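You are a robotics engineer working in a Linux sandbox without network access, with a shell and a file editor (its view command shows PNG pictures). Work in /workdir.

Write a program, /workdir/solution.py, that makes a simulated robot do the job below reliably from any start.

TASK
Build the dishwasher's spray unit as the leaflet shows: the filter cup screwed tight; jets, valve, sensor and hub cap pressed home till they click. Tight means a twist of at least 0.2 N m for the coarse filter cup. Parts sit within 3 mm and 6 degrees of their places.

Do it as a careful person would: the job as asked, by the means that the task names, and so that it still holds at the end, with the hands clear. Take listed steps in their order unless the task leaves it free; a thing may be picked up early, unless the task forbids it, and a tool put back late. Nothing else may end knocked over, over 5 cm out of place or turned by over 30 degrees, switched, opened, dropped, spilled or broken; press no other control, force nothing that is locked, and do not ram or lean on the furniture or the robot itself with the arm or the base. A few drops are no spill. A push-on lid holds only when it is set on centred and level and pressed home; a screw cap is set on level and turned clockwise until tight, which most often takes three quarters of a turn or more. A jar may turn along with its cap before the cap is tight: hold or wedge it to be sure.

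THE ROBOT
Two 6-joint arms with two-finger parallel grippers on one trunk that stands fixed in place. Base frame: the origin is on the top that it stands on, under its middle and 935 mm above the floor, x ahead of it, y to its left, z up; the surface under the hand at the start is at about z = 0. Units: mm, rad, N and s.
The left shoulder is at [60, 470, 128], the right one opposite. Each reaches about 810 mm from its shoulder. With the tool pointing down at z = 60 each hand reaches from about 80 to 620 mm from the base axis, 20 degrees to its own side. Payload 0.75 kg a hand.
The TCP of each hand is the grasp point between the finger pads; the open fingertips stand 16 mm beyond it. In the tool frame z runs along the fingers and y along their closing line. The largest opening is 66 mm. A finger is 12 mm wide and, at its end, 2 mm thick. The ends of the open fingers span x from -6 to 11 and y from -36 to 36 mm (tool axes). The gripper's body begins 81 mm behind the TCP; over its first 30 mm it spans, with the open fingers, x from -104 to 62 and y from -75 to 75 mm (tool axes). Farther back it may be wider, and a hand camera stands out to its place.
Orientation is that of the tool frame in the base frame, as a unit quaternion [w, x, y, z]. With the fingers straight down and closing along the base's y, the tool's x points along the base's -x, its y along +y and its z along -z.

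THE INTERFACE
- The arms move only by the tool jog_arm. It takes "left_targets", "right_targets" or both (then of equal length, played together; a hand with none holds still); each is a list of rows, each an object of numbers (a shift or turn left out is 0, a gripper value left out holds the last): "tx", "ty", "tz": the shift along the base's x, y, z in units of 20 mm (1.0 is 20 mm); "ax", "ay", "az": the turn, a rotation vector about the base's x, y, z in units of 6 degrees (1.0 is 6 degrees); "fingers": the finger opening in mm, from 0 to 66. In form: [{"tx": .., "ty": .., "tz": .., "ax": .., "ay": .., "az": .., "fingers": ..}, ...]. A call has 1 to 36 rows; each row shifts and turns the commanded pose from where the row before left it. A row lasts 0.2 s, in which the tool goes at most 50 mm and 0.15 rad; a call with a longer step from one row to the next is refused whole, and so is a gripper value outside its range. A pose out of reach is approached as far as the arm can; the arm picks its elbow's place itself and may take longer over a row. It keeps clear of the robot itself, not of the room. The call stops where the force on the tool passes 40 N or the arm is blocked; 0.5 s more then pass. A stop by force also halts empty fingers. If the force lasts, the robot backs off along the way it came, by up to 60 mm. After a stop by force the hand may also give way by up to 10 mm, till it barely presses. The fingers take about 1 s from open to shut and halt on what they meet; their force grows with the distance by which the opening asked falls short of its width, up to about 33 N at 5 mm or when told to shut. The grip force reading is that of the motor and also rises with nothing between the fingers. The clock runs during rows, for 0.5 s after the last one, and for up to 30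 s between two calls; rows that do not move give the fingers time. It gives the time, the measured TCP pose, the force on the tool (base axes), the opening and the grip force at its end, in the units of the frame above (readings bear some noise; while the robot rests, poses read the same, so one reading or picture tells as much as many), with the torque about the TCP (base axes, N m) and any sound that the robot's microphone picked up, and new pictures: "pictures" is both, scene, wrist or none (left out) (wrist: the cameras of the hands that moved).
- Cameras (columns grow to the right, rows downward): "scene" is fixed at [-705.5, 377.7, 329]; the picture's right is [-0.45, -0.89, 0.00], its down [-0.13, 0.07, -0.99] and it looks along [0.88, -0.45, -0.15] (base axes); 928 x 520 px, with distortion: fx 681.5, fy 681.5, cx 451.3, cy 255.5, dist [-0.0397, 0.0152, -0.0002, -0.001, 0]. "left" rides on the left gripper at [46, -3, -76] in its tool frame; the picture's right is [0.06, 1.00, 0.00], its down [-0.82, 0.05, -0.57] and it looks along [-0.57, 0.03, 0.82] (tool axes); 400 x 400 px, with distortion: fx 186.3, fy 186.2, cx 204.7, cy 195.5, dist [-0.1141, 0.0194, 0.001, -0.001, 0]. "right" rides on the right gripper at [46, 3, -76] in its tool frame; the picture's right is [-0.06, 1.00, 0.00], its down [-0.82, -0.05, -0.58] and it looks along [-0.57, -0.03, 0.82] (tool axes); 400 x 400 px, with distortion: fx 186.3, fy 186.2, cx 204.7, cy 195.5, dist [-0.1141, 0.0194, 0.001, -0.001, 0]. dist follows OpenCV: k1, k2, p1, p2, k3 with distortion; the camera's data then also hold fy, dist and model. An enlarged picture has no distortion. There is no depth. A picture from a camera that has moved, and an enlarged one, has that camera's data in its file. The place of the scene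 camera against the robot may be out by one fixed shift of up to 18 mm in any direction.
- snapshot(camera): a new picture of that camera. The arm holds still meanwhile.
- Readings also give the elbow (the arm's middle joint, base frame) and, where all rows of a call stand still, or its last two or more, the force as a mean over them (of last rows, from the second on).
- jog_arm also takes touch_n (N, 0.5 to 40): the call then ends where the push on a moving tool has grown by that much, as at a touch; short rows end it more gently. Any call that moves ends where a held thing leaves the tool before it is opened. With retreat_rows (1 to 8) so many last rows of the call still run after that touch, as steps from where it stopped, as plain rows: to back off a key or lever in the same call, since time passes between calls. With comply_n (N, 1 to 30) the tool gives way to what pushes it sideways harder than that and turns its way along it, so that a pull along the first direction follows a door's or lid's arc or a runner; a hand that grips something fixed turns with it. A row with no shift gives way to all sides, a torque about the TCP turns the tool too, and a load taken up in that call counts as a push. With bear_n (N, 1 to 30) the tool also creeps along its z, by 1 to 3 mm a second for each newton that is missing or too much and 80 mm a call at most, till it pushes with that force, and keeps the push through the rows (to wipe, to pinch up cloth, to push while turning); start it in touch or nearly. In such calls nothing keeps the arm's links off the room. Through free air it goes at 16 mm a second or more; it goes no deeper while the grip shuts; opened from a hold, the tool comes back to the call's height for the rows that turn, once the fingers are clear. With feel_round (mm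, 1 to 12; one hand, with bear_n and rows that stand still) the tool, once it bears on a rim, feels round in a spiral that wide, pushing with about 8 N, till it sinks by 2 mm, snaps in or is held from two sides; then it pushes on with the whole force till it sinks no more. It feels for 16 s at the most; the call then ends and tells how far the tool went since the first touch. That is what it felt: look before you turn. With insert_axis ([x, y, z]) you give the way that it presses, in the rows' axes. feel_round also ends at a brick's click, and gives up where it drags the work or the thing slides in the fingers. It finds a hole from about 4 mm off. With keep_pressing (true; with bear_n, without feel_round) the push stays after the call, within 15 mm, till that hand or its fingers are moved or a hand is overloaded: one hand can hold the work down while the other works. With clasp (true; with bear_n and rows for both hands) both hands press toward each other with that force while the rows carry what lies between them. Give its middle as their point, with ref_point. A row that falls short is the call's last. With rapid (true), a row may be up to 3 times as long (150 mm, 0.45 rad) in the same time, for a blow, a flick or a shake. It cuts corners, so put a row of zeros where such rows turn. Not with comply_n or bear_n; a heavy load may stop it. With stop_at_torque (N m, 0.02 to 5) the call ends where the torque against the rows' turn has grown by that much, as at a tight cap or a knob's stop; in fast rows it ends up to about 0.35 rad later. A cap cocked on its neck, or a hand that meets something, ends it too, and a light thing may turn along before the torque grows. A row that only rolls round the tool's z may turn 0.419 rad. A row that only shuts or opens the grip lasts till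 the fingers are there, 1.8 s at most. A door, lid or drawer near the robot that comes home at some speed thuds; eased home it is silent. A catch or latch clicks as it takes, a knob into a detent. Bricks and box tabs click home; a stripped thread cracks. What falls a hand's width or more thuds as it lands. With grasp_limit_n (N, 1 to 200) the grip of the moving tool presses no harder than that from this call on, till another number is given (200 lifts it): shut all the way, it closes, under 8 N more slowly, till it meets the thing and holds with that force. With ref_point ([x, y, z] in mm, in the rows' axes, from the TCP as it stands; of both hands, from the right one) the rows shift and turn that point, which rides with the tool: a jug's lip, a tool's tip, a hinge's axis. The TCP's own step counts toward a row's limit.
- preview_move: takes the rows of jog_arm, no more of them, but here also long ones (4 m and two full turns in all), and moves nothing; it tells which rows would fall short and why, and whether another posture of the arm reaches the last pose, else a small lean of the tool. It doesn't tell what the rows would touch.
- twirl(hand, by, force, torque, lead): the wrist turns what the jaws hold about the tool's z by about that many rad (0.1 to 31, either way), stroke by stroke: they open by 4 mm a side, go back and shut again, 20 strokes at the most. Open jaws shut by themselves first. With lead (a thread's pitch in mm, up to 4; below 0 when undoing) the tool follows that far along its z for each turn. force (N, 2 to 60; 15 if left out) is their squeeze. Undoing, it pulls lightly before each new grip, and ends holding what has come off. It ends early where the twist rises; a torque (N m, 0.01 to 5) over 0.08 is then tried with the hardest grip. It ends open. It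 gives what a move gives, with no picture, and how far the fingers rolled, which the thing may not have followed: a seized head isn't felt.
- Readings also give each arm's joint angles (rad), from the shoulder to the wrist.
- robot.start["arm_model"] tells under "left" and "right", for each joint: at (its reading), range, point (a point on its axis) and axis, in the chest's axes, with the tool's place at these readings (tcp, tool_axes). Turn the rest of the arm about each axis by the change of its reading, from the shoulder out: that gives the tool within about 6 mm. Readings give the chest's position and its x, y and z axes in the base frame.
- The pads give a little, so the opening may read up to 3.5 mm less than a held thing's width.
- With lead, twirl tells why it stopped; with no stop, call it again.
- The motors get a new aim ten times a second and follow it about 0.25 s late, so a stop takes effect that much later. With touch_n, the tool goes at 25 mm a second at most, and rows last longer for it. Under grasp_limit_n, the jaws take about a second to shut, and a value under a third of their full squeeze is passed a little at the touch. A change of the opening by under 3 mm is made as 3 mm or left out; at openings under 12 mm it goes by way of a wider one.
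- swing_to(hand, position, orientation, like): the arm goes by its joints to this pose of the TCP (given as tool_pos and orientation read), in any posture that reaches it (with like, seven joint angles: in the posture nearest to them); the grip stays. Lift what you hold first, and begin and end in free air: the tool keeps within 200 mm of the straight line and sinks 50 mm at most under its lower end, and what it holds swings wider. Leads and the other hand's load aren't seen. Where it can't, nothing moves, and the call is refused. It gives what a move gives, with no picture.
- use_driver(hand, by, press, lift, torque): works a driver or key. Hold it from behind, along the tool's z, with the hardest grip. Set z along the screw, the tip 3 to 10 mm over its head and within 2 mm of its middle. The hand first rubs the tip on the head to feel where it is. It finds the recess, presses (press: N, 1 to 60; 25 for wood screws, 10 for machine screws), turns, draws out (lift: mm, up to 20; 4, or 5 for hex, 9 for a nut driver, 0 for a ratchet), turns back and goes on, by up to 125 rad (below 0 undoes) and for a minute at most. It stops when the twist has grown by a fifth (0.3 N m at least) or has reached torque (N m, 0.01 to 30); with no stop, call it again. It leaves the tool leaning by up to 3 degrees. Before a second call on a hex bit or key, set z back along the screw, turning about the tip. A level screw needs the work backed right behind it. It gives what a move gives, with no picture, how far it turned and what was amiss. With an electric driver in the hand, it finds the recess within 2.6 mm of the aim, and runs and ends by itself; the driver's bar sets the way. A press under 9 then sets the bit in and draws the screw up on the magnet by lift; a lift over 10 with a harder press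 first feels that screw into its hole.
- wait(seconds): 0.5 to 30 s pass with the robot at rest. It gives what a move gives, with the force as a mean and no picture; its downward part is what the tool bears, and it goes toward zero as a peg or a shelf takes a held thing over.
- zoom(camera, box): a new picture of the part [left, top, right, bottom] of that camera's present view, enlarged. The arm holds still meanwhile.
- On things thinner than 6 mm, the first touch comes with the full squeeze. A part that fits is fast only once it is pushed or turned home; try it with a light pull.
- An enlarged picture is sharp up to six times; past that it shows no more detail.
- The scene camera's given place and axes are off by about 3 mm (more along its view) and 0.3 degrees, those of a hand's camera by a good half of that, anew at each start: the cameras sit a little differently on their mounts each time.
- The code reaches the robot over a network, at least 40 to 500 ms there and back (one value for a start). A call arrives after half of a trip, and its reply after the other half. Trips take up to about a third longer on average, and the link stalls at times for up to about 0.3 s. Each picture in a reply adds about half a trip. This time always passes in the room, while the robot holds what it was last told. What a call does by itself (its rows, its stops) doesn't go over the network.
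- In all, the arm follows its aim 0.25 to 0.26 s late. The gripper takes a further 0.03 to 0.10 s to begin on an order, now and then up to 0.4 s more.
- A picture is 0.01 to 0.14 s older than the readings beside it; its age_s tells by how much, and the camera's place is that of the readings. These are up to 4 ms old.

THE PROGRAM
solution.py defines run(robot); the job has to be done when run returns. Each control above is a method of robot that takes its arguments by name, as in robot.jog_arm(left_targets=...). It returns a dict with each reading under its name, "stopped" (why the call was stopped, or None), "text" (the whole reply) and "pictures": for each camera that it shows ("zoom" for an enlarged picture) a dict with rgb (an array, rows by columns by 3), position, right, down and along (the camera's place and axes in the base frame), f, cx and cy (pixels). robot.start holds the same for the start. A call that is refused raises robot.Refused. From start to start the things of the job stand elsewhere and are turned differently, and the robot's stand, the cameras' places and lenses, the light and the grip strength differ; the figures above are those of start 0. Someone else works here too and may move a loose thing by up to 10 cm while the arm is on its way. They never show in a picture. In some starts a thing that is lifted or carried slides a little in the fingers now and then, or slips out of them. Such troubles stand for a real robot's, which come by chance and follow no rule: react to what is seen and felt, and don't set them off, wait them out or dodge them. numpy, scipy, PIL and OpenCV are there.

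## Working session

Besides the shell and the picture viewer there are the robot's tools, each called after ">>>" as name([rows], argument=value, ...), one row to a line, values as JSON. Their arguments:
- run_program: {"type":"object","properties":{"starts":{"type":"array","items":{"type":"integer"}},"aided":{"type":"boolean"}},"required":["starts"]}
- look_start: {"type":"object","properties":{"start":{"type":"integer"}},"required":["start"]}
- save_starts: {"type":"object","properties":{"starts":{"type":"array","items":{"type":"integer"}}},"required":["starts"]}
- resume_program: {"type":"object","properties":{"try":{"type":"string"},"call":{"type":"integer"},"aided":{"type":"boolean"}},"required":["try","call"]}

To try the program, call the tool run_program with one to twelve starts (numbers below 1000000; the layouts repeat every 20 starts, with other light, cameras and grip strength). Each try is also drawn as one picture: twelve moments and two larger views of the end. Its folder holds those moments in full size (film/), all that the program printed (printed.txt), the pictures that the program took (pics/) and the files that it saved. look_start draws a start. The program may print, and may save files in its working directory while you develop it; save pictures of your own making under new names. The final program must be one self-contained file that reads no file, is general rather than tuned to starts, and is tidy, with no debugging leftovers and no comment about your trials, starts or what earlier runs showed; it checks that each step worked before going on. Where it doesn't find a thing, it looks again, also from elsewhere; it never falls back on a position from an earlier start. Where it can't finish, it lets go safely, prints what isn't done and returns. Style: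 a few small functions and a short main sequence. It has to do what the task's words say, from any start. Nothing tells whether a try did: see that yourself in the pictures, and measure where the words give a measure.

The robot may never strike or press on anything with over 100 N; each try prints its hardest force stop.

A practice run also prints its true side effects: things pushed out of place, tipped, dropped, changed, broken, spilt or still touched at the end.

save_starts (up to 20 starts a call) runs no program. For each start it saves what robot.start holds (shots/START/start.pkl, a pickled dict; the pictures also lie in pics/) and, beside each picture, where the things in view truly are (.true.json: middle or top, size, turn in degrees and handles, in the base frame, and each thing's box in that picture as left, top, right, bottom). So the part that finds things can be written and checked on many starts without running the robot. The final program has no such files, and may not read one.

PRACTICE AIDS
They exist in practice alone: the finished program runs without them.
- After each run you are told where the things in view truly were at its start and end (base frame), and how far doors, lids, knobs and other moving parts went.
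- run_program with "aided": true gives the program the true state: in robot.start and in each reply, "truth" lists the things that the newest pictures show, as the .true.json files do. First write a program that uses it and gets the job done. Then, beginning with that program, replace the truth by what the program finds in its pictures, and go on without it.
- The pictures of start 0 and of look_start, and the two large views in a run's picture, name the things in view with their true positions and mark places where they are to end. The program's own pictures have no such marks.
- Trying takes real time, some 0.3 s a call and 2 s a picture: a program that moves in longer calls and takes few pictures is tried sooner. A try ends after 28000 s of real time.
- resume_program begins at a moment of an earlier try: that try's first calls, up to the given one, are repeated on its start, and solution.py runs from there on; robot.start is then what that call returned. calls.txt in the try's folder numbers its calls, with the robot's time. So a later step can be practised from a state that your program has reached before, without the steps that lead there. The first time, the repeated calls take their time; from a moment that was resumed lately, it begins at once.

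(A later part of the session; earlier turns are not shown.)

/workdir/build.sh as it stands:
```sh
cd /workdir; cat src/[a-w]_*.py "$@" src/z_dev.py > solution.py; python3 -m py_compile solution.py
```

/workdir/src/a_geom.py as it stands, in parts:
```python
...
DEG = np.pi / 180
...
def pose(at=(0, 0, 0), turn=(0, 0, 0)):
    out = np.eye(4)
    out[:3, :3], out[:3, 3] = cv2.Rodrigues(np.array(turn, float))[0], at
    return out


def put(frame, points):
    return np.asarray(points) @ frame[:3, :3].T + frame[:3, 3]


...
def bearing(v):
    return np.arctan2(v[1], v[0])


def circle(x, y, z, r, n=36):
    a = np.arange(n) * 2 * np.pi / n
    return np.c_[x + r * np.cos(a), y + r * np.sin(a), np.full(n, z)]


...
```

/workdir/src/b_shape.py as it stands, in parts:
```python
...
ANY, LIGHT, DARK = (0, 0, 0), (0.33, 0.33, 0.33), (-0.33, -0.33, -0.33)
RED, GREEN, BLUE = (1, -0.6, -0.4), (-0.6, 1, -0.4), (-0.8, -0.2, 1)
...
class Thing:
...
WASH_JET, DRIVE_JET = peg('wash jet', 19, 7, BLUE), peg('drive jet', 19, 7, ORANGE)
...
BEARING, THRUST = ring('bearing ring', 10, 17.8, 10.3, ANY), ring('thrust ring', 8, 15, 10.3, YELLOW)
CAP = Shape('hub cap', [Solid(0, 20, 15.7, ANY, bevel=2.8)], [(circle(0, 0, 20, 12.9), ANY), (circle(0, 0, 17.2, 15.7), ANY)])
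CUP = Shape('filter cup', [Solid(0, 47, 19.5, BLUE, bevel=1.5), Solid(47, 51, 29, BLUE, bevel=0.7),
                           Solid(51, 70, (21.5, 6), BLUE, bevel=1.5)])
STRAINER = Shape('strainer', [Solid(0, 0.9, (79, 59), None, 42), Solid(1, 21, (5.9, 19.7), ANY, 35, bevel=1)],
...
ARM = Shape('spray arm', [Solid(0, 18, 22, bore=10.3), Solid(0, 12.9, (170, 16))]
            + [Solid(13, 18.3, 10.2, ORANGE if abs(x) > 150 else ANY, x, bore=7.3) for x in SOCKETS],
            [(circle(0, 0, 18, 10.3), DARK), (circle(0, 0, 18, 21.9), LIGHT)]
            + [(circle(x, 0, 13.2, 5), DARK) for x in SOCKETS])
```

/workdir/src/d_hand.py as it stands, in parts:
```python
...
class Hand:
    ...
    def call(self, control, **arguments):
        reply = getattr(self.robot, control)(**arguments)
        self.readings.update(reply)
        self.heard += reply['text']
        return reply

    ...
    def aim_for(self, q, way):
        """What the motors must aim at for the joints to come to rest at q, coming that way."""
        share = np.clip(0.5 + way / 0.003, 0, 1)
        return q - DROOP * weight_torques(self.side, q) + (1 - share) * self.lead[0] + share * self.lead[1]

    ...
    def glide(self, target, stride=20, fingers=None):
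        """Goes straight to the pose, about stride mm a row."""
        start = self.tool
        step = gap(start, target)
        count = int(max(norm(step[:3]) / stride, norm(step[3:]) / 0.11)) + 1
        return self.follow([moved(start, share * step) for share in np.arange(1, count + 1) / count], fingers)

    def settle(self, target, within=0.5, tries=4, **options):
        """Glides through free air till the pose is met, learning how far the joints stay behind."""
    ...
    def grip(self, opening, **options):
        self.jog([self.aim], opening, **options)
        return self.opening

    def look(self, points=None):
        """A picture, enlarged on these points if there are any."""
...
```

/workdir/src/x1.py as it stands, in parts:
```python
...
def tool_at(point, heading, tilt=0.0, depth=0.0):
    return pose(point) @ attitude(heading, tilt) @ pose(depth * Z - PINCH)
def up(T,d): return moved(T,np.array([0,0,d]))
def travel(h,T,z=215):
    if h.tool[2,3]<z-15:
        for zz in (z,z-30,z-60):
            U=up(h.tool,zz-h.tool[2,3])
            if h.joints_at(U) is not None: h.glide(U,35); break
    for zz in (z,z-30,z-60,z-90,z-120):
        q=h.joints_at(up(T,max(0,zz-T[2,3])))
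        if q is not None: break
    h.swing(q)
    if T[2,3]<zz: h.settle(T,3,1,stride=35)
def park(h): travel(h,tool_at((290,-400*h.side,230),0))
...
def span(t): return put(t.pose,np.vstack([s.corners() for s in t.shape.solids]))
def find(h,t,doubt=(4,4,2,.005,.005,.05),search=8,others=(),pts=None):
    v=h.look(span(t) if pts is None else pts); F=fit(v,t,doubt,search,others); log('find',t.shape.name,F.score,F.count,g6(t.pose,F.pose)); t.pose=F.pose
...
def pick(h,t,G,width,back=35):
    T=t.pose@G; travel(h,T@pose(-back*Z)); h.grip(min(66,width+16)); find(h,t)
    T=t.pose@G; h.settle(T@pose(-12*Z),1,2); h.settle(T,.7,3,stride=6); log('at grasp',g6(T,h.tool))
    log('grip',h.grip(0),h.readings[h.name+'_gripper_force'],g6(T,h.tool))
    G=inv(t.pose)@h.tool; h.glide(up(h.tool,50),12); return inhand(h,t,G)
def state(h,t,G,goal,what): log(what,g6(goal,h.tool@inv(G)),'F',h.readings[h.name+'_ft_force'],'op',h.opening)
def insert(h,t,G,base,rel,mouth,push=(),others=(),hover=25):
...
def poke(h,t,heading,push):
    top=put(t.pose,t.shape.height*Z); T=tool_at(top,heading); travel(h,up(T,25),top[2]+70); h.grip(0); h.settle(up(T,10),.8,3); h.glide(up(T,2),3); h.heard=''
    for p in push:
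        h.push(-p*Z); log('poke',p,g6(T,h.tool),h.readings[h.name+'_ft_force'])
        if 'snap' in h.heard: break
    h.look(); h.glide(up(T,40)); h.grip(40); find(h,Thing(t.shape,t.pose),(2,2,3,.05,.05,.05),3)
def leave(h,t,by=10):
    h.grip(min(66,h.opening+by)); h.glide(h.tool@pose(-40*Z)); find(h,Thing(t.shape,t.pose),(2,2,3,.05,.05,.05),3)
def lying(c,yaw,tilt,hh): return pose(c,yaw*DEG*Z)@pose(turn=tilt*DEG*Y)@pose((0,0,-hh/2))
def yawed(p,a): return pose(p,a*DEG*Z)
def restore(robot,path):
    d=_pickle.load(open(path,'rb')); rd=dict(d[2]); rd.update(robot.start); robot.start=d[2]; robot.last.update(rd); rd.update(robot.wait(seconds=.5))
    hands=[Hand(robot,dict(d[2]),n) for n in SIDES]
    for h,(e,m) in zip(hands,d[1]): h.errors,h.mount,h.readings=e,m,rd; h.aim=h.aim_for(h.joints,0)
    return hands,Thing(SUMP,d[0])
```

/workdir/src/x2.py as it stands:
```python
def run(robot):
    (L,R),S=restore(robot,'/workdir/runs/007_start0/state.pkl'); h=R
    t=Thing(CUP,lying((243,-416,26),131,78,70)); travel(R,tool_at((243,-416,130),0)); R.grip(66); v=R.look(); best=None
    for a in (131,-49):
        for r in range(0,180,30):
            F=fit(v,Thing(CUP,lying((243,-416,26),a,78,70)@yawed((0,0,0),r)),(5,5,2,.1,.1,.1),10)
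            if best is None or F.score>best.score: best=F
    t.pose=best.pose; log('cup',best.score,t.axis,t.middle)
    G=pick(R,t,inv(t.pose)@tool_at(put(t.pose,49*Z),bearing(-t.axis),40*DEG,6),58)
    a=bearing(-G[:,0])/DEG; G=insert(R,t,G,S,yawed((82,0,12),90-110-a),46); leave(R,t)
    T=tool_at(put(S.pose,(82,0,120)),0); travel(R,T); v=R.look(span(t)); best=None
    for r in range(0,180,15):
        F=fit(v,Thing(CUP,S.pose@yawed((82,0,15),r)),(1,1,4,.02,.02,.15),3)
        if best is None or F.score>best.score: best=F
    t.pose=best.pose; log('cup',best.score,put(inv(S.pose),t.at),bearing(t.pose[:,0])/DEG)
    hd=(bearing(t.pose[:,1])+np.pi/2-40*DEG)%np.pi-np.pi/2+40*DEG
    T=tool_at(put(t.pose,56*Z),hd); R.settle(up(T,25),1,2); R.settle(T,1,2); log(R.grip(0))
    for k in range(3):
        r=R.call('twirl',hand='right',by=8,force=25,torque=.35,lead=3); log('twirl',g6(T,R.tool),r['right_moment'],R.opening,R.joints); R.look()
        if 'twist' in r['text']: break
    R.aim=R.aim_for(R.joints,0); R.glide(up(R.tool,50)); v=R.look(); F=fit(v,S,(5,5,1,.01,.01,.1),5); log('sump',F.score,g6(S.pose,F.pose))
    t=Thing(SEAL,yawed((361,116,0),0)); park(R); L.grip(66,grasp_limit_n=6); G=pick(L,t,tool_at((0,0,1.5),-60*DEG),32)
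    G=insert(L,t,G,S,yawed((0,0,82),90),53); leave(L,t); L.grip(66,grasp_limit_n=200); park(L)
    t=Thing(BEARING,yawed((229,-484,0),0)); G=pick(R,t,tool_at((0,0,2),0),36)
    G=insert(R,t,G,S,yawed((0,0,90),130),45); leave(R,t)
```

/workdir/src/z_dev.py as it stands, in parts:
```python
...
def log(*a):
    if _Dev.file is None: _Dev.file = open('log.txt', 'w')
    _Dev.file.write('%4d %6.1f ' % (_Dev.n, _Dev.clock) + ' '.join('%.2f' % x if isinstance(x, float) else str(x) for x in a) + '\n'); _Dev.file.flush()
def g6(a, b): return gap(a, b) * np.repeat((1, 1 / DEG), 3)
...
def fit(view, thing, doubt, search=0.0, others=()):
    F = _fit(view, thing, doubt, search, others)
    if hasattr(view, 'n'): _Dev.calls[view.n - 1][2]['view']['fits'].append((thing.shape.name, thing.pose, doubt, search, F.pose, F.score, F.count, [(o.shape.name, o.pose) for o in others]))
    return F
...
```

```bash
cd /workdir && ./lg 0 500; python3 tools/show.py k=0.66 0: 1-200
```

```text
/workdir/runs/012_start0
 6 202.1 cup 0.31 [ 0.6 -0.7 0.2] [ 243.1 -415.7 27.3]
 11 210.2 find filter cup 0.17 162 [-2.7 0.5 2.2 -0.1 0. 0.4]
 16 218.1 at grasp [ 0.5 0.2 -0.9 -0. 0. -0.2]
 17 219.8 grip 37.50 32.90 [ 0.6 0.5 0.5 0.1 -0. -0.2]
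 19 222.2 inhand filter cup 0.10 120 [ 0.8 0.8 0.1 -1.3 -1.6 0.6] op 36.30
 23 230.8 inhand filter cup 0.11 122 [ 0.6 0.1 -0.5 0.4 -1.5 0.4] op 35.60
 24 230.8 base 0.74 198 [ 0.1 -0.3 -0.3 0.1 -0. 0.1]
 25 230.8 find sump 0.11 34 [ 0.3 0.2 -0. -0. 0. 0. ]
 27 234.7 above [-0.2 0. 50.3 -0.1 -0. 0.1] F [1.1, -0.4, -2.3] op 35.60
 28 237.2 in [ 0.6 3.2 44.9 0.8 -0.4 -0.1] F [-0.7, -0.1, 6.1] op 35.60
 32 241.8 above [ 1.2 1.6 51.9 0.4 -0.4 0. ] F [2.2, -0.3, -0.9] op 35.60
 33 245.0 in [ 0.8 3.4 44.9 0.8 -0.5 0.3] F [-0.9, -1.6, 4.5] op 35.30
 37 249.6 above [ 0.1 1. 50.9 0.5 0.2 -0.3] F [0.9, 2.2, 0.2] op 35.30
 38 252.0 in [ 1. 2.5 44.8 0.7 -0.6 0.1] F [-1.9, -1.2, 5.5] op 35.30
 40 255.1 down [13.6 18.9 40. 5. -3.8 -0.5] F [-7.0, -5.3, 31.9] op 36.90
 41 255.1 end [13.6 18.9 40. 5. -3.8 -0.5] F [-7.0, -5.3, 31.9] op 36.90
 44 258.2 find filter cup 0.21 157 [-1.3 0.4 -0. 0.4 0.1 4.5]
 48 264.2 cup 0.21 [82.2 0.1 13.6] 58.58
 53 273.7 34.70
 54 275.9 * twirl the jaws are shut, and hold nothing fingers rolled: 0.0 | strokes: 0 | stopped: the jaws are shut, and hold nothing
 54 275.9 twirl [ 1.6 10. 50.5 3.7 -1.3 0.7] [0.16, -0.01, 0.06] 11.20 [0.9 0.1 1.8 0. 1.2 1.4]
 56 276.8 * twirl the grip shut on nothing fingers rolled: 0.0 | strokes: 0 | stopped: the grip shut on nothing
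 56 276.8 twirl [ 2.1 9.5 54.1 3.8 -1.7 0.7] [0.08, 0.02, 0.05] 0.00 [0.9 0.1 1.8 0. 1.2 1.4]
 58 279.2 * twirl the jaws are shut, and hold nothing fingers rolled: 0.0 | strokes: 0 | stopped: the jaws are shut, and hold nothing
 58 279.2 twirl [ 2.4 9.4 54.3 3.8 -1.8 0.7] [0.01, 0.02, 0.06] 0.00 [0.9 0.1 1.8 0. 1.2 1.4]
 61 281.4 sump 0.70 [-0.1 0.1 0.1 0.1 0. 0.1]
 68 292.4 find hub seal 0.90 240 [-0.9 1.3 1.4 -0.3 -0.2 0.5]
 73 300.6 at grasp [-1. 0.1 0.5 0. 0.2 -0. ]
 74 302.6 grip 31.30 4.10 [-0.7 0.4 0.7 0.3 0.1 0.1]
 76 304.9 inhand hub seal 0.67 196 [ 0. 0.2 1. 0.4 -3.9 0. ] op 31.30
 77 307.4 Traceback (most recent call last):
 File "solution.py", line 686, in run
 try: _run(_Spy(robot))
 ~~~~^^^^^^^^^^^^^
 File "solution.py", line 640, in run
 G=insert(L,t,G,S,yawed((0,0,82),90),53); leave(L,t); L.grip(66,grasp_limit_n=200); park(L)
 File "solution.py", line 587, in insert
 travel(h,up(base.pose@rel@G,mouth+hover),max(215,(base.pose@rel@G)[2,3]+mouth+hover)); G=inhand(h,t,G); t.pose=h.tool@inv(G); b=Thing(base.shape,base.pose)
 ~~~~~~^^^^^^^^^^^^^^^^^^^^^^^^^^^^^^^^^^^^^^^^^^^^^^^^^^^^^^^^^^^^^^^^^^^^^^^^^^^^^^^
 File "solution.py", line 555, in travel
 h.swing(q)
 ~~~~~~~^^^
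 File "solution.py", line 426, in swing
 self.aim = self.aim_for(q, q - self.joints)
 ~~^~~~~~~~~~~~~
TypeError: unsupported operand type(s) for -: 'NoneType' and 'float'

 77 307.4 END real 120 cpu 2
```

View /workdir/tmp/a.png

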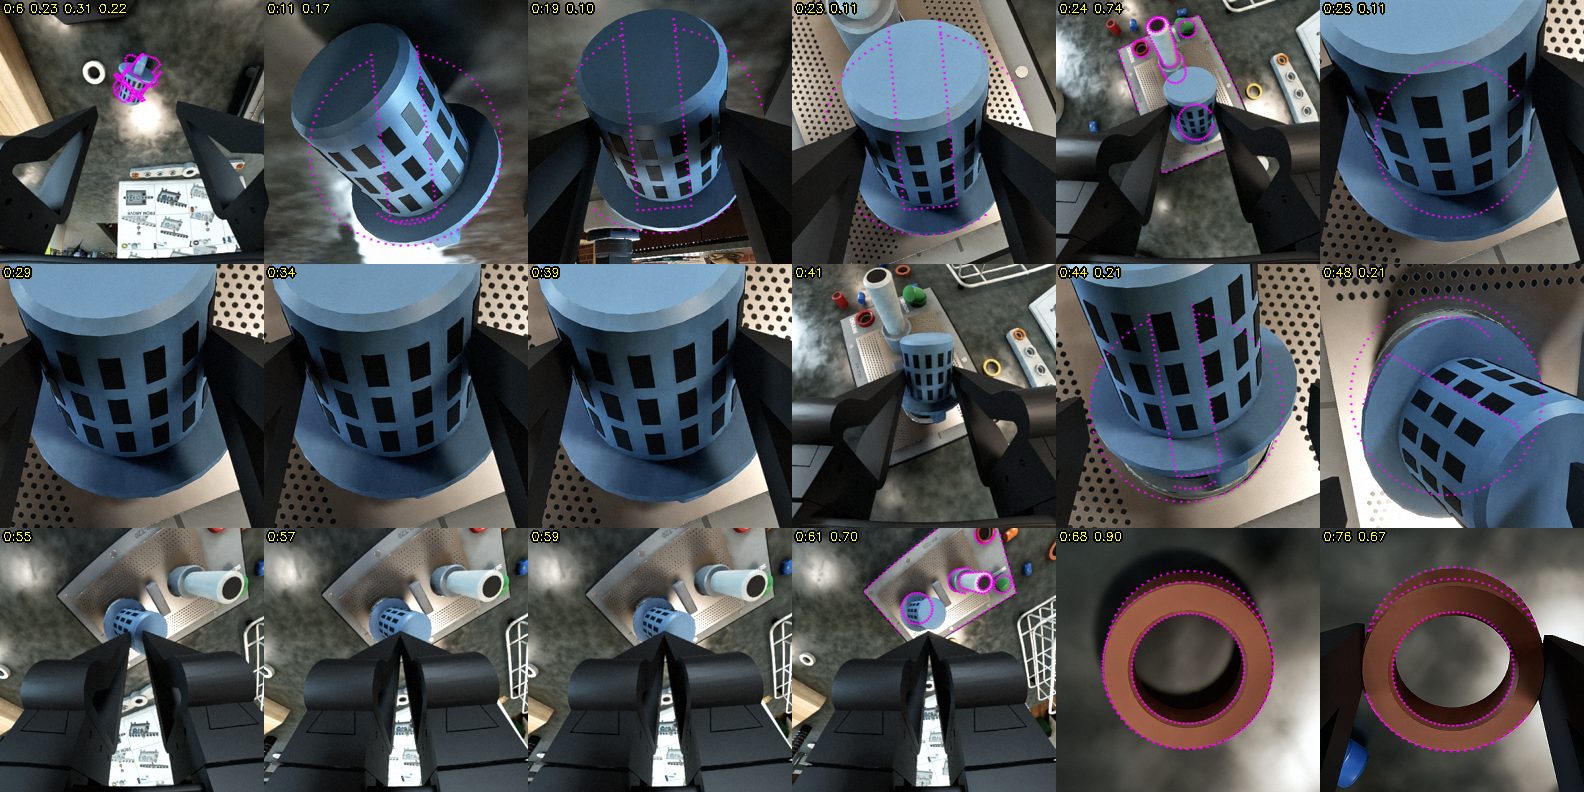

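```bash
cd /workdir && python3 - <<'EOF'
s=open('src/b_shape.py').read()
s=s.replace("19.5, BLUE","19.5, ANY").replace("29, BLUE","29, ANY").replace("(21.5, 6), BLUE","(21.5, 6), ANY")
open('src/b_shape.py','w').write(s)
s=open('src/x2.py').read()
s=s.replace("for a in (131,-49)","for a in (131,)").replace("tool_at((0,0,1.5),-60*DEG)","tool_at((0,0,2.5),-65*DEG,25*DEG)")
s=s.replace("R.grip(66); v=R.look(); best","R.grip(66); v=R.look(circle(243,-416,26,55)); best")
s+='''    A=Thing(ARM,yawed((497,-278,0),-89)); G=pick(R,A,tool_at((0,0,4),np.pi),44,60)
    G=insert(R,A,G,S,yawed((0,0,100),0),35); leave(R,A)
    t=Thing(THRUST,yawed((420,-157,0),0)); G=pick(R,t,tool_at((0,0,1.5),0),30)
    G=insert(R,t,G,S,yawed((0,0,118),180),17); leave(R,t)
    t=Thing(CAP,yawed((376,-282,0),0)); G=pick(R,t,tool_at((0,0,7),0),32)
    G=insert(R,t,G,S,yawed((0,0,126),180),9,(4,8,12,16,20,24)); leave(R,t)
'''
open('src/x2.py','w').write(s)
s=open('src/x1.py').read()
s=s.replace("for zz in (z,z-30,z-60,z-90,z-120):","for zz in range(int(z),0,-10):").replace("(4,4,2,.005,.005,.05)","(4,4,2,.02,.02,.1)")
open('src/x1.py','w').write(s)
EOF
bash build.sh src/x1.py src/x2.py
```

```text
(no output)
```

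>>> resume_program(try="011_start0", call=151, aided=true)

```text
start 0: the program ran to its end; ended at 449 s after 196 calls; force stops 0; side effects: none; picture: runs/013_start0/film.png
truly, at the start (base frame, mm): dishwasher sump middle [299.0, -115.0, 67.0], turned -90.0 degrees; fine filter tube middle [248.0, -315.0, 23.0], turned -54.0 degrees; flat strainer middle [395.0, -461.0, 10.0], turned -94.0 degrees; hub seal middle [365.0, 116.0, 4.0], turned 113.0 degrees; bearing ring middle [234.0, -484.0, 5.0], turned -91.0 degrees; bare spray arm middle [502.0, -278.0, 9.0], turned -89.0 degrees; thrust ring middle [425.0, -157.0, 4.0], turned -156.0 degrees; drain check valve middle [221.0, 86.0, 12.0], turned -88.0 degrees; water sensor middle [265.0, 218.0, 10.0], turned 98.0 degrees; coarse filter cup middle [248.0, -417.0, 26.0], turned -49.0 degrees; wash jet middle [304.0, 330.0, 7.0], turned 71.0 degrees; wash jet middle [366.0, 53.0, 7.0], turned -7.0 degrees; drive jet middle [293.0, 36.0, 7.0], turned -87.0 degrees; wash jet middle [365.0, 199.0, 7.0], turned -37.0 degrees; wash jet middle [262.0, 76.0, 7.0], turned -105.0 degrees; wash jet middle [331.0, 164.0, 7.0], turned 7.0 degrees
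truly, at the end (base frame, mm): dishwasher sump middle [299.0, -115.0, 67.0], turned -90.0 degrees; fine filter tube middle [302.0, -173.0, 35.0], turned -50.0 degrees; flat strainer middle [304.0, -131.0, 55.0], turned -90.0 degrees; hub seal middle [303.0, -91.0, 87.0], turned 115.0 degrees; bearing ring middle [303.0, -90.0, 96.0], turned -48.0 degrees; bare spray arm middle [303.0, -90.0, 110.0], turned -90.0 degrees; thrust ring middle [303.0, -90.0, 123.0], turned -66.0 degrees; drain check valve middle [221.0, 86.0, 12.0], turned -88.0 degrees; water sensor middle [344.0, -31.0, 61.0], turned 104.0 degrees; coarse filter cup middle [303.0, -172.0, 51.0], turned -113.0 degrees; wash jet middle [112.0, -98.0, 7.0], turned 74.0 degrees; wash jet middle [304.0, 330.0, 7.0], turned 71.0 degrees; wash jet middle [366.0, 53.0, 7.0], turned -7.0 degrees; drive jet middle [293.0, 36.0, 7.0], turned -87.0 degrees; wash jet middle [365.0, 199.0, 7.0], turned -37.0 degrees; wash jet middle [262.0, 76.0, 7.0], turned -105.0 degrees
```

```bash
cd /workdir && ./lg 0 500; python3 tools/show.py k=0.5 0: 1-300
```

```text
/workdir/runs/013_start0
 6 202.0 cup 0.25 [-0.6 0.7 0.2] [ 245.4 -414.4 26.1]
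 11 209.2 find filter cup 0.22 155 [-3.4 -4.5 0.3 0.5 -0.7 0.5]
 16 214.2 at grasp [-11.2 9.5 17. -2.5 1.1 -1.6]
 17 215.8 grip 10.80 32.80 [-11.6 9.5 17.1 -2.6 1.3 -1.5]
 19 218.1 inhand filter cup 0.56 94 [-0.3 -2.7 1. 1.8 0.9 -1.8] op 10.80
 23 224.3 inhand filter cup 0.68 93 [-0.8 -2.4 1. 2. -0.1 0.6] op 10.80
 24 224.3 base 0.78 171 [ 0.2 -0.5 -0.2 0.1 -0.1 0.1]
 25 224.3 find sump 0.00 0 [0. 0. 0. 0. 0. 0.]
 28 229.4 above [-0.1 -1.3 46.5 -0.5 0.3 0. ] F [1.2, 1.5, -1.4] op 10.80
 29 231.6 in [-1. -1.2 35.2 -0.4 0.4 0.1] F [0.8, 0.5, -2.0] op 10.80
 31 234.4 down [ 0.1 -1.2 3.8 0.3 -0.2 -0. ] F [-7.6, -10.7, 12.5] op 10.80
 32 234.4 end [ 0.1 -1.2 3.8 0.3 -0.2 -0. ] F [-7.6, -10.7, 12.5] op 10.80
 35 237.5 find filter cup 0.81 139 [ 0. -0.1 3.8 0.2 -0. -0.2]
 39 243.5 cup 0.84 [80.9 -0.5 16.4] 70.77
 44 251.6 0.00
 45 253.8 * twirl the jaws are shut, and hold nothing fingers rolled: 0.0 | strokes: 0 | stopped: the jaws are shut, and hold nothing
 45 253.8 twirl [-0.8 -4.9 14.1 0.2 -0.1 -0.3] [0.03, -0.07, 0.0] 0.00 [ 0.9 0.1 1.8 -0. 1.2 1.2]
 47 256.1 * twirl the jaws are shut, and hold nothing fingers rolled: 0.0 | strokes: 0 | stopped: the jaws are shut, and hold nothing
 47 256.1 twirl [-1.1 -5.1 14.2 0.1 -0.1 -0.2] [0.03, -0.03, -0.01] 0.00 [ 0.9 0.1 1.8 -0. 1.2 1.2]
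 49 258.5 * twirl the jaws are shut, and hold nothing fingers rolled: 0.0 | strokes: 0 | stopped: the jaws are shut, and hold nothing
 49 258.5 twirl [-1.2 -5.2 14.2 0.1 -0.1 -0.1] [0.01, -0.06, -0.01] 0.00 [ 0.9 0.1 1.8 -0. 1.2 1.2]
 52 260.6 sump 0.71 [ 0.3 -0.2 0.3 0. -0.1 0. ]
 59 270.8 find hub seal 0.70 240 [-1.1 1.9 1. -0.7 -0.2 1.1]
 62 276.0 at grasp [-0.2 -0. 0. -0. -0.1 -0.3]
 63 278.3 grip 30.10 7.70 [ 0.3 0.2 0.1 0. -0. 0.1]
 65 280.5 inhand hub seal 0.57 194 [-1.1 1. 0.9 -0.2 -1. -0.2] op 30.10
 69 286.6 inhand hub seal 0.50 194 [-0.4 0.1 0.2 0.1 1.5 -0. ] op 30.10
 70 286.6 base 0.70 183 [ 0.1 -0. -0.2 -0. 0.1 -0.2]
 71 286.6 find sump 0.62 240 [ 0.3 -0.1 0.4 -0.1 -0. 0.1]
 74 291.9 above [-0.7 -0.1 57.6 -0. 0.2 0. ] F [-1.8, 2.2, -2.0] op 30.10
 75 294.4 in [ 0.3 -1.4 48.4 -0.5 -0.2 -0.1] F [2.7, -4.2, 1.4] op 30.10
 77 297.9 down [ 1.2 -3.8 11. -1.5 -0.5 0.1] F [-0.1, 0.7, 2.6] op 30.10
 78 297.9 end [ 1.2 -3.8 11. -1.5 -0.5 0.1] F [-0.1, 0.7, 2.6] op 30.10
 81 301.0 find hub seal 0.12 240 [ 0.3 -0.5 1.9 1.5 0. -0.1]
 88 311.7 find bearing ring 0.97 240 [-0.4 1. 1.5 -0.2 -1.1 -2.4]
 93 319.7 at grasp [-1.9 -0.9 -0.9 0. 0.2 -0.1]
 94 320.9 grip 34.70 32.10 [-1.1 -0.8 -0.7 -0. -0. 0. ]
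 96 323.2 inhand bearing ring 0.69 193 [-0.9 0. 1. -0.4 -1. 0.1] op 34.70
 100 329.6 inhand bearing ring 0.72 193 [ 0.3 -0.1 -0.6 0.7 3. 0. ] op 34.70
 101 329.6 base 0.58 175 [-0. 0. 0.1 -0.1 0.1 -0. ]
 102 329.6 find sump 0.48 190 [ 0.2 0.7 0.1 0.1 -0.1 0. ]
 103 331.7 above [-0.1 -0.4 48.7 -0. 0. -0.3] F [-1.2, 0.0, -2.0] op 34.70
 104 334.1 in [-0.1 0.1 38.7 -0.1 0.1 0.1] F [0.3, 1.0, 2.3] op 34.70
 106 337.1 down [-0.1 -0.1 4.8 0.4 -0.4 -0.2] F [-2.3, -2.5, 4.2] op 34.70
 107 337.1 end [-0.1 -0.1 4.8 0.4 -0.4 -0.2] F [-2.3, -2.5, 4.2] op 34.70
 110 340.0 find bearing ring 0.53 240 [ 0.5 -0.2 6. 4.1 -5.3 -0.4]
 115 347.7 find spray arm 0.84 230 [ 0.4 0.7 -0.8 -0. -0.4 0.1]
 120 356.1 at grasp [-0.9 -0.5 -0.5 -0.1 0.2 -0.1]
 121 357.9 grip 43.10 32.10 [-0.1 -0.2 -0.3 -0.1 0. -0.1]
 123 360.2 inhand spray arm 0.79 228 [-0.4 0.5 -0.5 0.6 -0.3 -0.1] op 43.10
 127 365.8 inhand spray arm 0.77 228 [-0. -0. -0.1 0.1 0.1 0. ] op 43.10
 128 365.8 base 0.57 56 [-0.2 -0. 0.4 -0. -0. -0.1]
 129 365.8 find sump 0.01 21 [ 0. 0. 0. 0. 0. -0.]
 130 367.9 above [ 0.7 -0.2 38.7 0.1 -0. -0.1] F [-0.8, -1.0, -1.6] op 43.10
 131 370.4 in [-0.3 0.4 27.6 -0.1 0.1 -0. ] F [0.0, 0.7, 0.0] op 43.10
 133 372.9 down [-0.4 0.2 0.9 0.2 -0. 0.1] F [-0.3, -1.8, 0.8] op 43.10
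 134 372.9 end [-0.4 0.2 0.9 0.2 -0. 0.1] F [-0.3, -1.8, 0.8] op 43.10
 137 376.0 find spray arm 0.74 223 [ 0.7 0. 1. -0.1 -0.2 0.1]
 142 383.3 find thrust ring 0.84 240 [ 0.2 0.7 -0.1 -0.2 -1.2 0.6]
 145 388.3 at grasp [-0.1 0.4 0.5 0.2 -0. -0.1]
 146 389.6 grip 28.80 32.80 [-0.3 0.6 0.6 0.2 0. -0.1]
 148 391.9 inhand thrust ring 0.56 188 [-0.6 1.4 0.9 -1.7 -3.6 -0.4] op 28.80
 152 397.9 inhand thrust ring 0.60 191 [-0.2 0.1 0.1 0.1 1.9 0.5] op 28.80
 153 397.9 base 0.45 137 [-0. -0.5 0.1 -0. 0. -0.1]
 154 397.9 find sump 0.28 167 [-0.3 0.5 0. -0. 0. -0. ]
 156 401.8 above [ 0.4 -0.3 21.5 0.1 -0. -0.1] F [-0.6, -1.2, -0.3] op 28.80
 157 404.2 in [-0.7 0.8 9.3 0. 0. 0.2] F [-1.1, -0.4, -0.3] op 28.80
 159 406.3 down [-0.5 1. 0.1 0.2 0.1 0. ] F [0.2, 1.8, 3.7] op 28.80
 160 406.3 end [-0.5 1. 0.1 0.2 0.1 0. ] F [0.2, 1.8, 3.7] op 28.80
 163 409.2 find thrust ring 0.67 240 [ 0.2 0.9 1.2 5.5 -0.9 0.9]
 168 416.1 find hub cap 0.88 160 [-2.4 1.6 -1.7 -0.2 0.1 -0.9]
 173 424.5 at grasp [-1.9 -0.3 -0.7 -0. 0.3 -0. ]
 174 425.7 grip 30.40 33.50 [-0.7 -0.1 -0.5 0.1 -0. 0.1]
 176 428.0 inhand hub cap 0.72 120 [-0.3 0.8 -1.6 0.4 -0.7 0.2] op 30.40
 180 433.6 inhand hub cap 0.77 123 [-0.4 0.1 1.8 -0.5 0.8 0.5] op 30.40
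 181 433.6 base 0.44 117 [ 0. 0.4 0.4 -0. -0. -0.1]
 182 433.6 find sump 0.16 116 [-0.2 0. -0.4 -0. 0. -0. ]
 184 437.3 above [ 0.3 -0. 12.7 0. 0. -0. ] F [-0.3, -0.4, -1.1] op 30.40
 185 439.4 in [ 0.6 0.4 6.8 0.1 -0. -0.1] F [0.3, 1.6, -0.9] op 30.40
 187 440.6 push 4 [ 0.9 0.8 6.7 0.3 -0.1 -0. ] F [0.4, 0.7, 0.6] op 30.40
 188 441.8 push 8 [-0.1 -0.1 4.8 0. 0.1 -0. ] F [-0.8, 0.4, 4.7] op 30.40
 189 442.8 push 12 [-1.1 -1.2 -0.5 -0.6 0.5 -0. ] F [0.2, 0.8, 6.8] op 30.40
 190 443.8 push 16 [-0.9 -1.2 -0.8 -0.5 0.5 -0. ] F [2.0, 2.7, 16.0] op 30.40
 191 444.9 * jog_arm heard: snap
 191 444.9 push 20 [-1.2 -0.7 -1.9 -0.5 0.6 -0. ] F [1.7, 2.7, 19.4] op 30.40
 193 445.9 end [-1.2 -0.9 -1.8 -0.6 0.5 0. ] F [-1.4, -2.4, -4.3] op 30.40
 196 448.9 find hub cap 0.78 160 [-0.3 -0.8 -0.5 0.2 0.6 -0.5]
 196 448.9 END real 301 cpu 3
```

View /workdir/tmp/a.png

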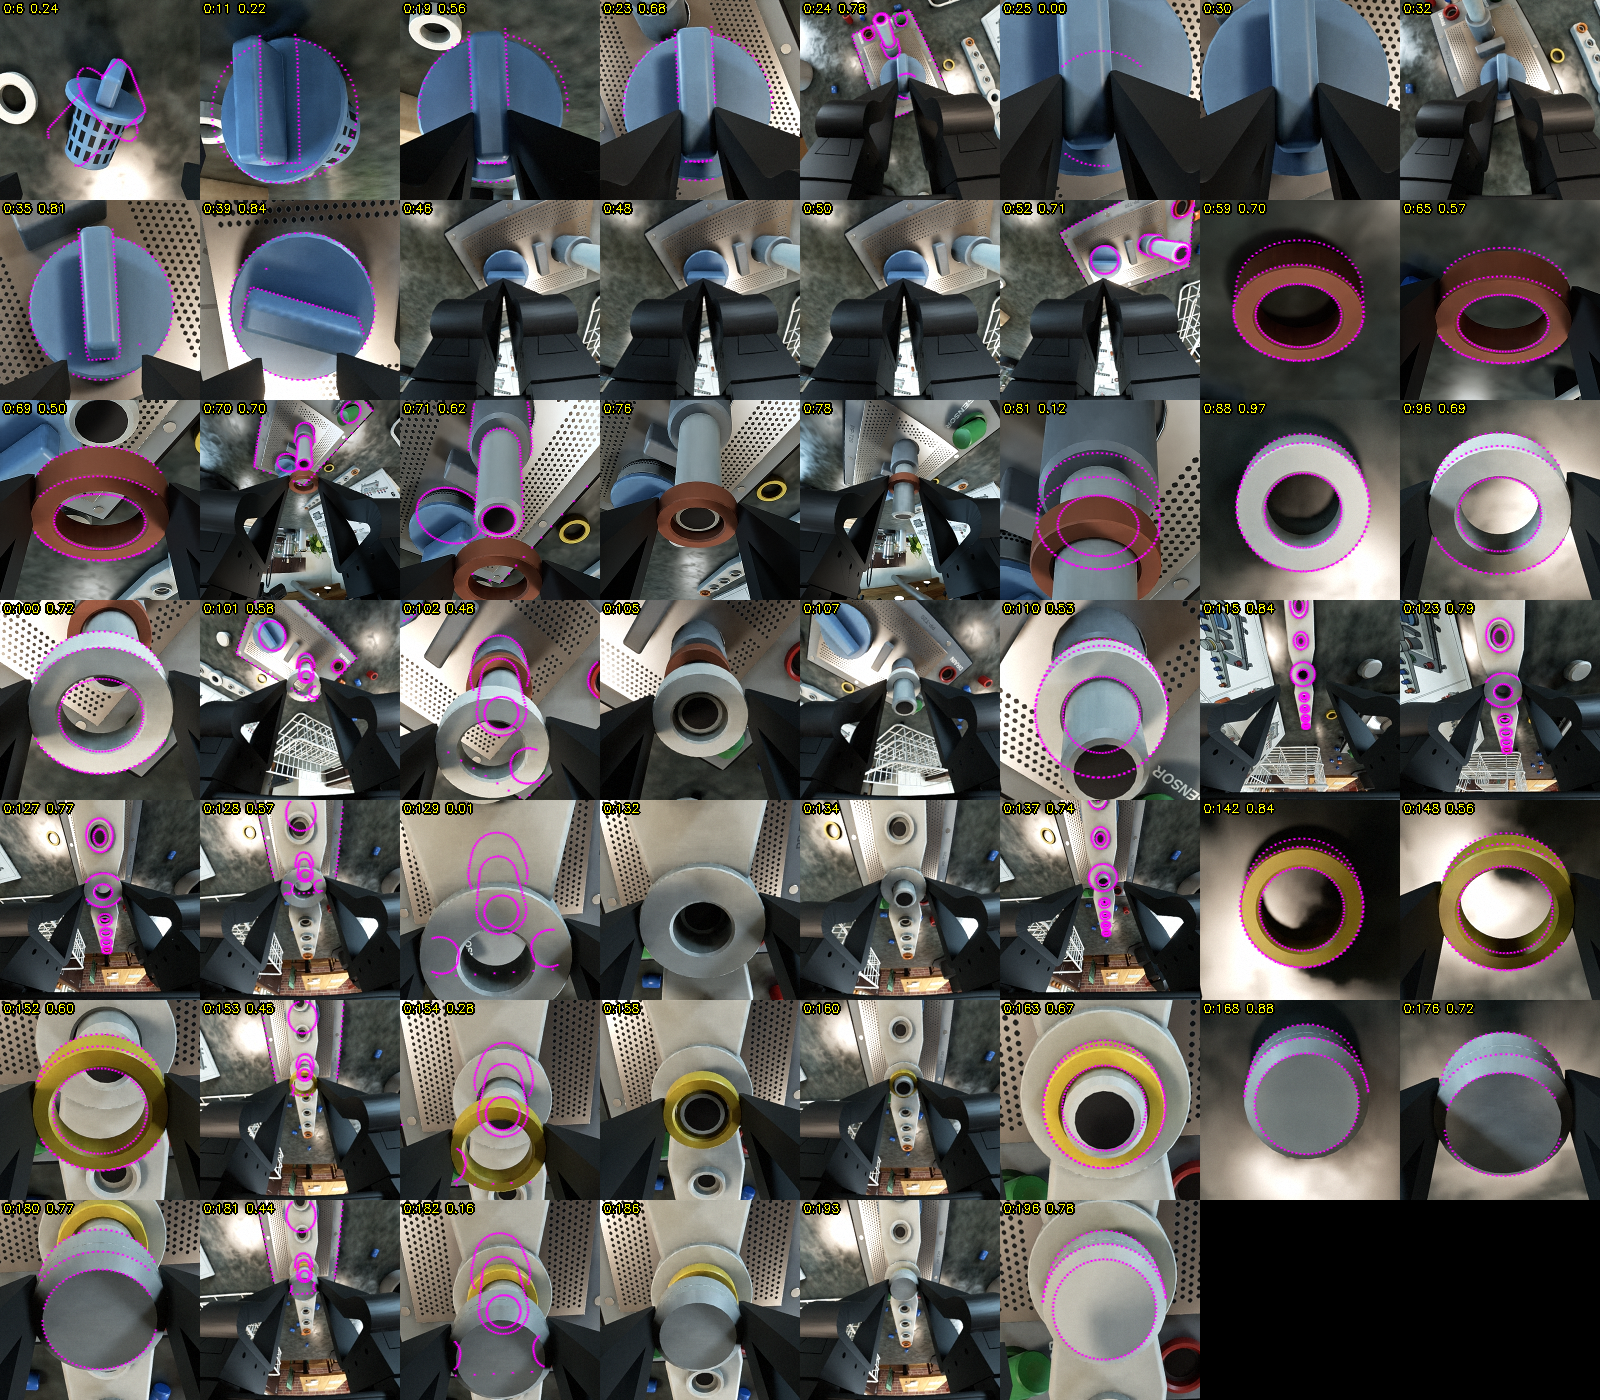

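```bash
cd /workdir
cat > src/x2.py <<'EOF'
def run(robot):
    c=robot.start['clock']; (L,R),S=restore(robot,'/workdir/runs/007_start0/state.pkl'); h=R
    if c<300:
        t=Thing(CUP,yawed(put(S.pose,(81,-.5,16.4)),70.8)); R.grip(58)
        hd=(bearing(t.pose[:,1])+np.pi/2-40*DEG)%np.pi-np.pi/2+40*DEG
        T=tool_at(put(t.pose,57*Z),hd); R.settle(up(T,25),1,2); R.settle(T,1,2); log(R.grip(0))
        for k,tq in enumerate((.15,.25,.35,.5)):
            r=R.call('twirl',hand='right',by=10 if k==0 else 1,force=25,torque=tq,lead=3); log('twirl',g6(T,R.tool),r['right_moment'],R.opening,R.joints)
            v=R.look(); F=fit(v,S,(5,5,1,.01,.01,.1),5,[t]); log('sump',F.score,g6(S.pose,F.pose))
        R.aim=R.aim_for(R.joints,0); R.glide(up(R.tool,50)); v=R.look(); F=fit(v,S,(5,5,1,.01,.01,.1),5); log('sump',F.score,g6(S.pose,F.pose))
        return
    park(R); A=Thing(ARM,S.pose@yawed((0,0,101),0))
    for c,yaw,x,hd in (((304,330),71,-155,-60),((293,36),-87,-120,-60),((262,76),-105,-50,-50)):
        t=Thing(DRIVE_JET if c[0]==293 else WASH_JET,lying((c[0]-4.5,c[1]+1,7),yaw+180,90,19)); flip=yaw>0
        T=tool_at(put(t.pose,12*Z),yaw*DEG,45*DEG,4)@yawed((2,0,0),180*flip)@pose(-2*X)
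        G=pick(L,t,inv(t.pose)@T,14); a=bearing(G[:,2])/DEG
        G=insert(L,t,G,A,yawed((x,0,12),90+hd-a),6.3,(3,6,9,12,15,18),[S]); leave(L,t); find(L,Thing(ARM,A.pose))
        if 'snap' not in L.heard: poke(L,t,-60*DEG,(5,10,15,20,25))
EOF
bash build.sh src/x1.py src/x2.py
```

```text
(no output)
```

>>> resume_program(try="013_start0", call=190, aided=true)

```text
start 0: the program ran to its end; ended at 357 s after 17 calls; force stops 0; side effects: none; picture: runs/014_start0/film.png
truly, at the start (base frame, mm): dishwasher sump middle [299.0, -115.0, 67.0], turned -90.0 degrees; fine filter tube middle [248.0, -315.0, 23.0], turned -54.0 degrees; flat strainer middle [395.0, -461.0, 10.0], turned -94.0 degrees; hub seal middle [365.0, 116.0, 4.0], turned 113.0 degrees; bearing ring middle [234.0, -484.0, 5.0], turned -91.0 degrees; bare spray arm middle [502.0, -278.0, 9.0], turned -89.0 degrees; thrust ring middle [425.0, -157.0, 4.0], turned -156.0 degrees; drain check valve middle [221.0, 86.0, 12.0], turned -88.0 degrees; water sensor middle [265.0, 218.0, 10.0], turned 98.0 degrees; coarse filter cup middle [248.0, -417.0, 26.0], turned -49.0 degrees; wash jet middle [304.0, 330.0, 7.0], turned 71.0 degrees; wash jet middle [366.0, 53.0, 7.0], turned -7.0 degrees; drive jet middle [293.0, 36.0, 7.0], turned -87.0 degrees; wash jet middle [365.0, 199.0, 7.0], turned -37.0 degrees; wash jet middle [262.0, 76.0, 7.0], turned -105.0 degrees; wash jet middle [331.0, 164.0, 7.0], turned 7.0 degrees
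truly, at the end (base frame, mm): dishwasher sump middle [300.0, -115.0, 67.0], turned -90.0 degrees; fine filter tube middle [302.0, -173.0, 35.0], turned -50.0 degrees; flat strainer middle [304.0, -131.0, 55.0], turned -90.0 degrees; hub seal middle [365.0, 116.0, 4.0], turned 113.0 degrees; bearing ring middle [234.0, -484.0, 5.0], turned -91.0 degrees; bare spray arm middle [502.0, -278.0, 9.0], turned -89.0 degrees; thrust ring middle [425.0, -157.0, 4.0], turned -156.0 degrees; drain check valve middle [221.0, 86.0, 12.0], turned -88.0 degrees; water sensor middle [344.0, -31.0, 61.0], turned 104.0 degrees; coarse filter cup middle [303.0, -172.0, 48.0], turned -17.0 degrees; wash jet middle [112.0, -98.0, 7.0], turned 74.0 degrees; wash jet middle [304.0, 330.0, 7.0], turned 71.0 degrees; wash jet middle [366.0, 53.0, 7.0], turned -7.0 degrees; drive jet middle [293.0, 36.0, 7.0], turned -87.0 degrees; wash jet middle [365.0, 199.0, 7.0], turned -37.0 degrees; wash jet middle [262.0, 76.0, 7.0], turned -105.0 degrees
```

>>> resume_program(try="013_start0", call=347, aided=true)

```text
start 0: the program crashed; ended at 531 s after 64 calls; force stops 0; side effects: sp jet4 is still touched; picture: runs/015_start0/film.png
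truly, at the start (base frame, mm): dishwasher sump middle [299.0, -115.0, 67.0], turned -90.0 degrees; fine filter tube middle [248.0, -315.0, 23.0], turned -54.0 degrees; flat strainer middle [395.0, -461.0, 10.0], turned -94.0 degrees; hub seal middle [365.0, 116.0, 4.0], turned 113.0 degrees; bearing ring middle [234.0, -484.0, 5.0], turned -91.0 degrees; bare spray arm middle [502.0, -278.0, 9.0], turned -89.0 degrees; thrust ring middle [425.0, -157.0, 4.0], turned -156.0 degrees; drain check valve middle [221.0, 86.0, 12.0], turned -88.0 degrees; water sensor middle [265.0, 218.0, 10.0], turned 98.0 degrees; coarse filter cup middle [248.0, -417.0, 26.0], turned -49.0 degrees; wash jet middle [304.0, 330.0, 7.0], turned 71.0 degrees; wash jet middle [366.0, 53.0, 7.0], turned -7.0 degrees; drive jet middle [293.0, 36.0, 7.0], turned -87.0 degrees; wash jet middle [365.0, 199.0, 7.0], turned -37.0 degrees; wash jet middle [262.0, 76.0, 7.0], turned -105.0 degrees; wash jet middle [331.0, 164.0, 7.0], turned 7.0 degrees
truly, at the end (base frame, mm): dishwasher sump middle [298.0, -133.0, 93.0], turned -89.0 degrees; fine filter tube middle [302.0, -180.0, 47.0], turned -48.0 degrees; flat strainer middle [303.0, -147.0, 77.0], turned -90.0 degrees; hub seal middle [301.0, -114.0, 117.0], turned 117.0 degrees; bearing ring middle [302.0, -117.0, 126.0], turned -47.0 degrees; bare spray arm middle [302.0, -121.0, 142.0], turned -90.0 degrees; thrust ring middle [302.0, -125.0, 154.0], turned -60.0 degrees; drain check valve middle [221.0, 86.0, 12.0], turned -88.0 degrees; water sensor middle [342.0, -50.0, 108.0], turned 112.0 degrees; coarse filter cup middle [302.0, -184.0, 62.0], turned -113.0 degrees; wash jet middle [112.0, -98.0, 7.0], turned 74.0 degrees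; wash jet middle [221.0, 229.0, 9.0], turned 114.0 degrees; wash jet middle [366.0, 53.0, 7.0], turned -7.0 degrees; drive jet middle [297.0, 43.0, 184.0], turned -9.0 degrees; wash jet middle [365.0, 199.0, 7.0], turned -37.0 degrees; wash jet middle [262.0, 76.0, 7.0], turned -105.0 degrees
Traceback (most recent call last):
  File "solution.py", line 679, in run
    try: _run(_Spy(robot))
         ~~~~^^^^^^^^^^^^^
  File "solution.py", line 634, in run
    G=insert(L,t,G,A,yawed((x,0,12),90+hd-a),6.3,(3,6,9,12,15,18),[S]); leave(L,t); find(L,Thing(ARM,A.pose))
  File "solution.py", line 587, in insert
    travel(h,up(base.pose@rel@G,mouth+hover),max(215,(base.pose@rel@G)[2,3]+mouth+hover)); G=inhand(h,t,G); t.pose=h.tool@inv(G); b=Thing(base.shape,base.pose)
    ~~~~~~^^^^^^^^^^^^^^^^^^^^^^^^^^^^^^^^^^^^^^^^^^^^^^^^^^^^^^^^^^^^^^^^^^^^^^^^^^^^^^^
  File "solution.py", line 555, in travel
    h.swing(q)
    ~~~~~~~^^^
  File "solution.py", line 426, in swing
    self.aim = self.aim_for(q, q - self.joints)
                               ~~^~~~~~~~~~~~~
TypeError: unsupported operand type(s) for -: 'NoneType' and 'float'
```

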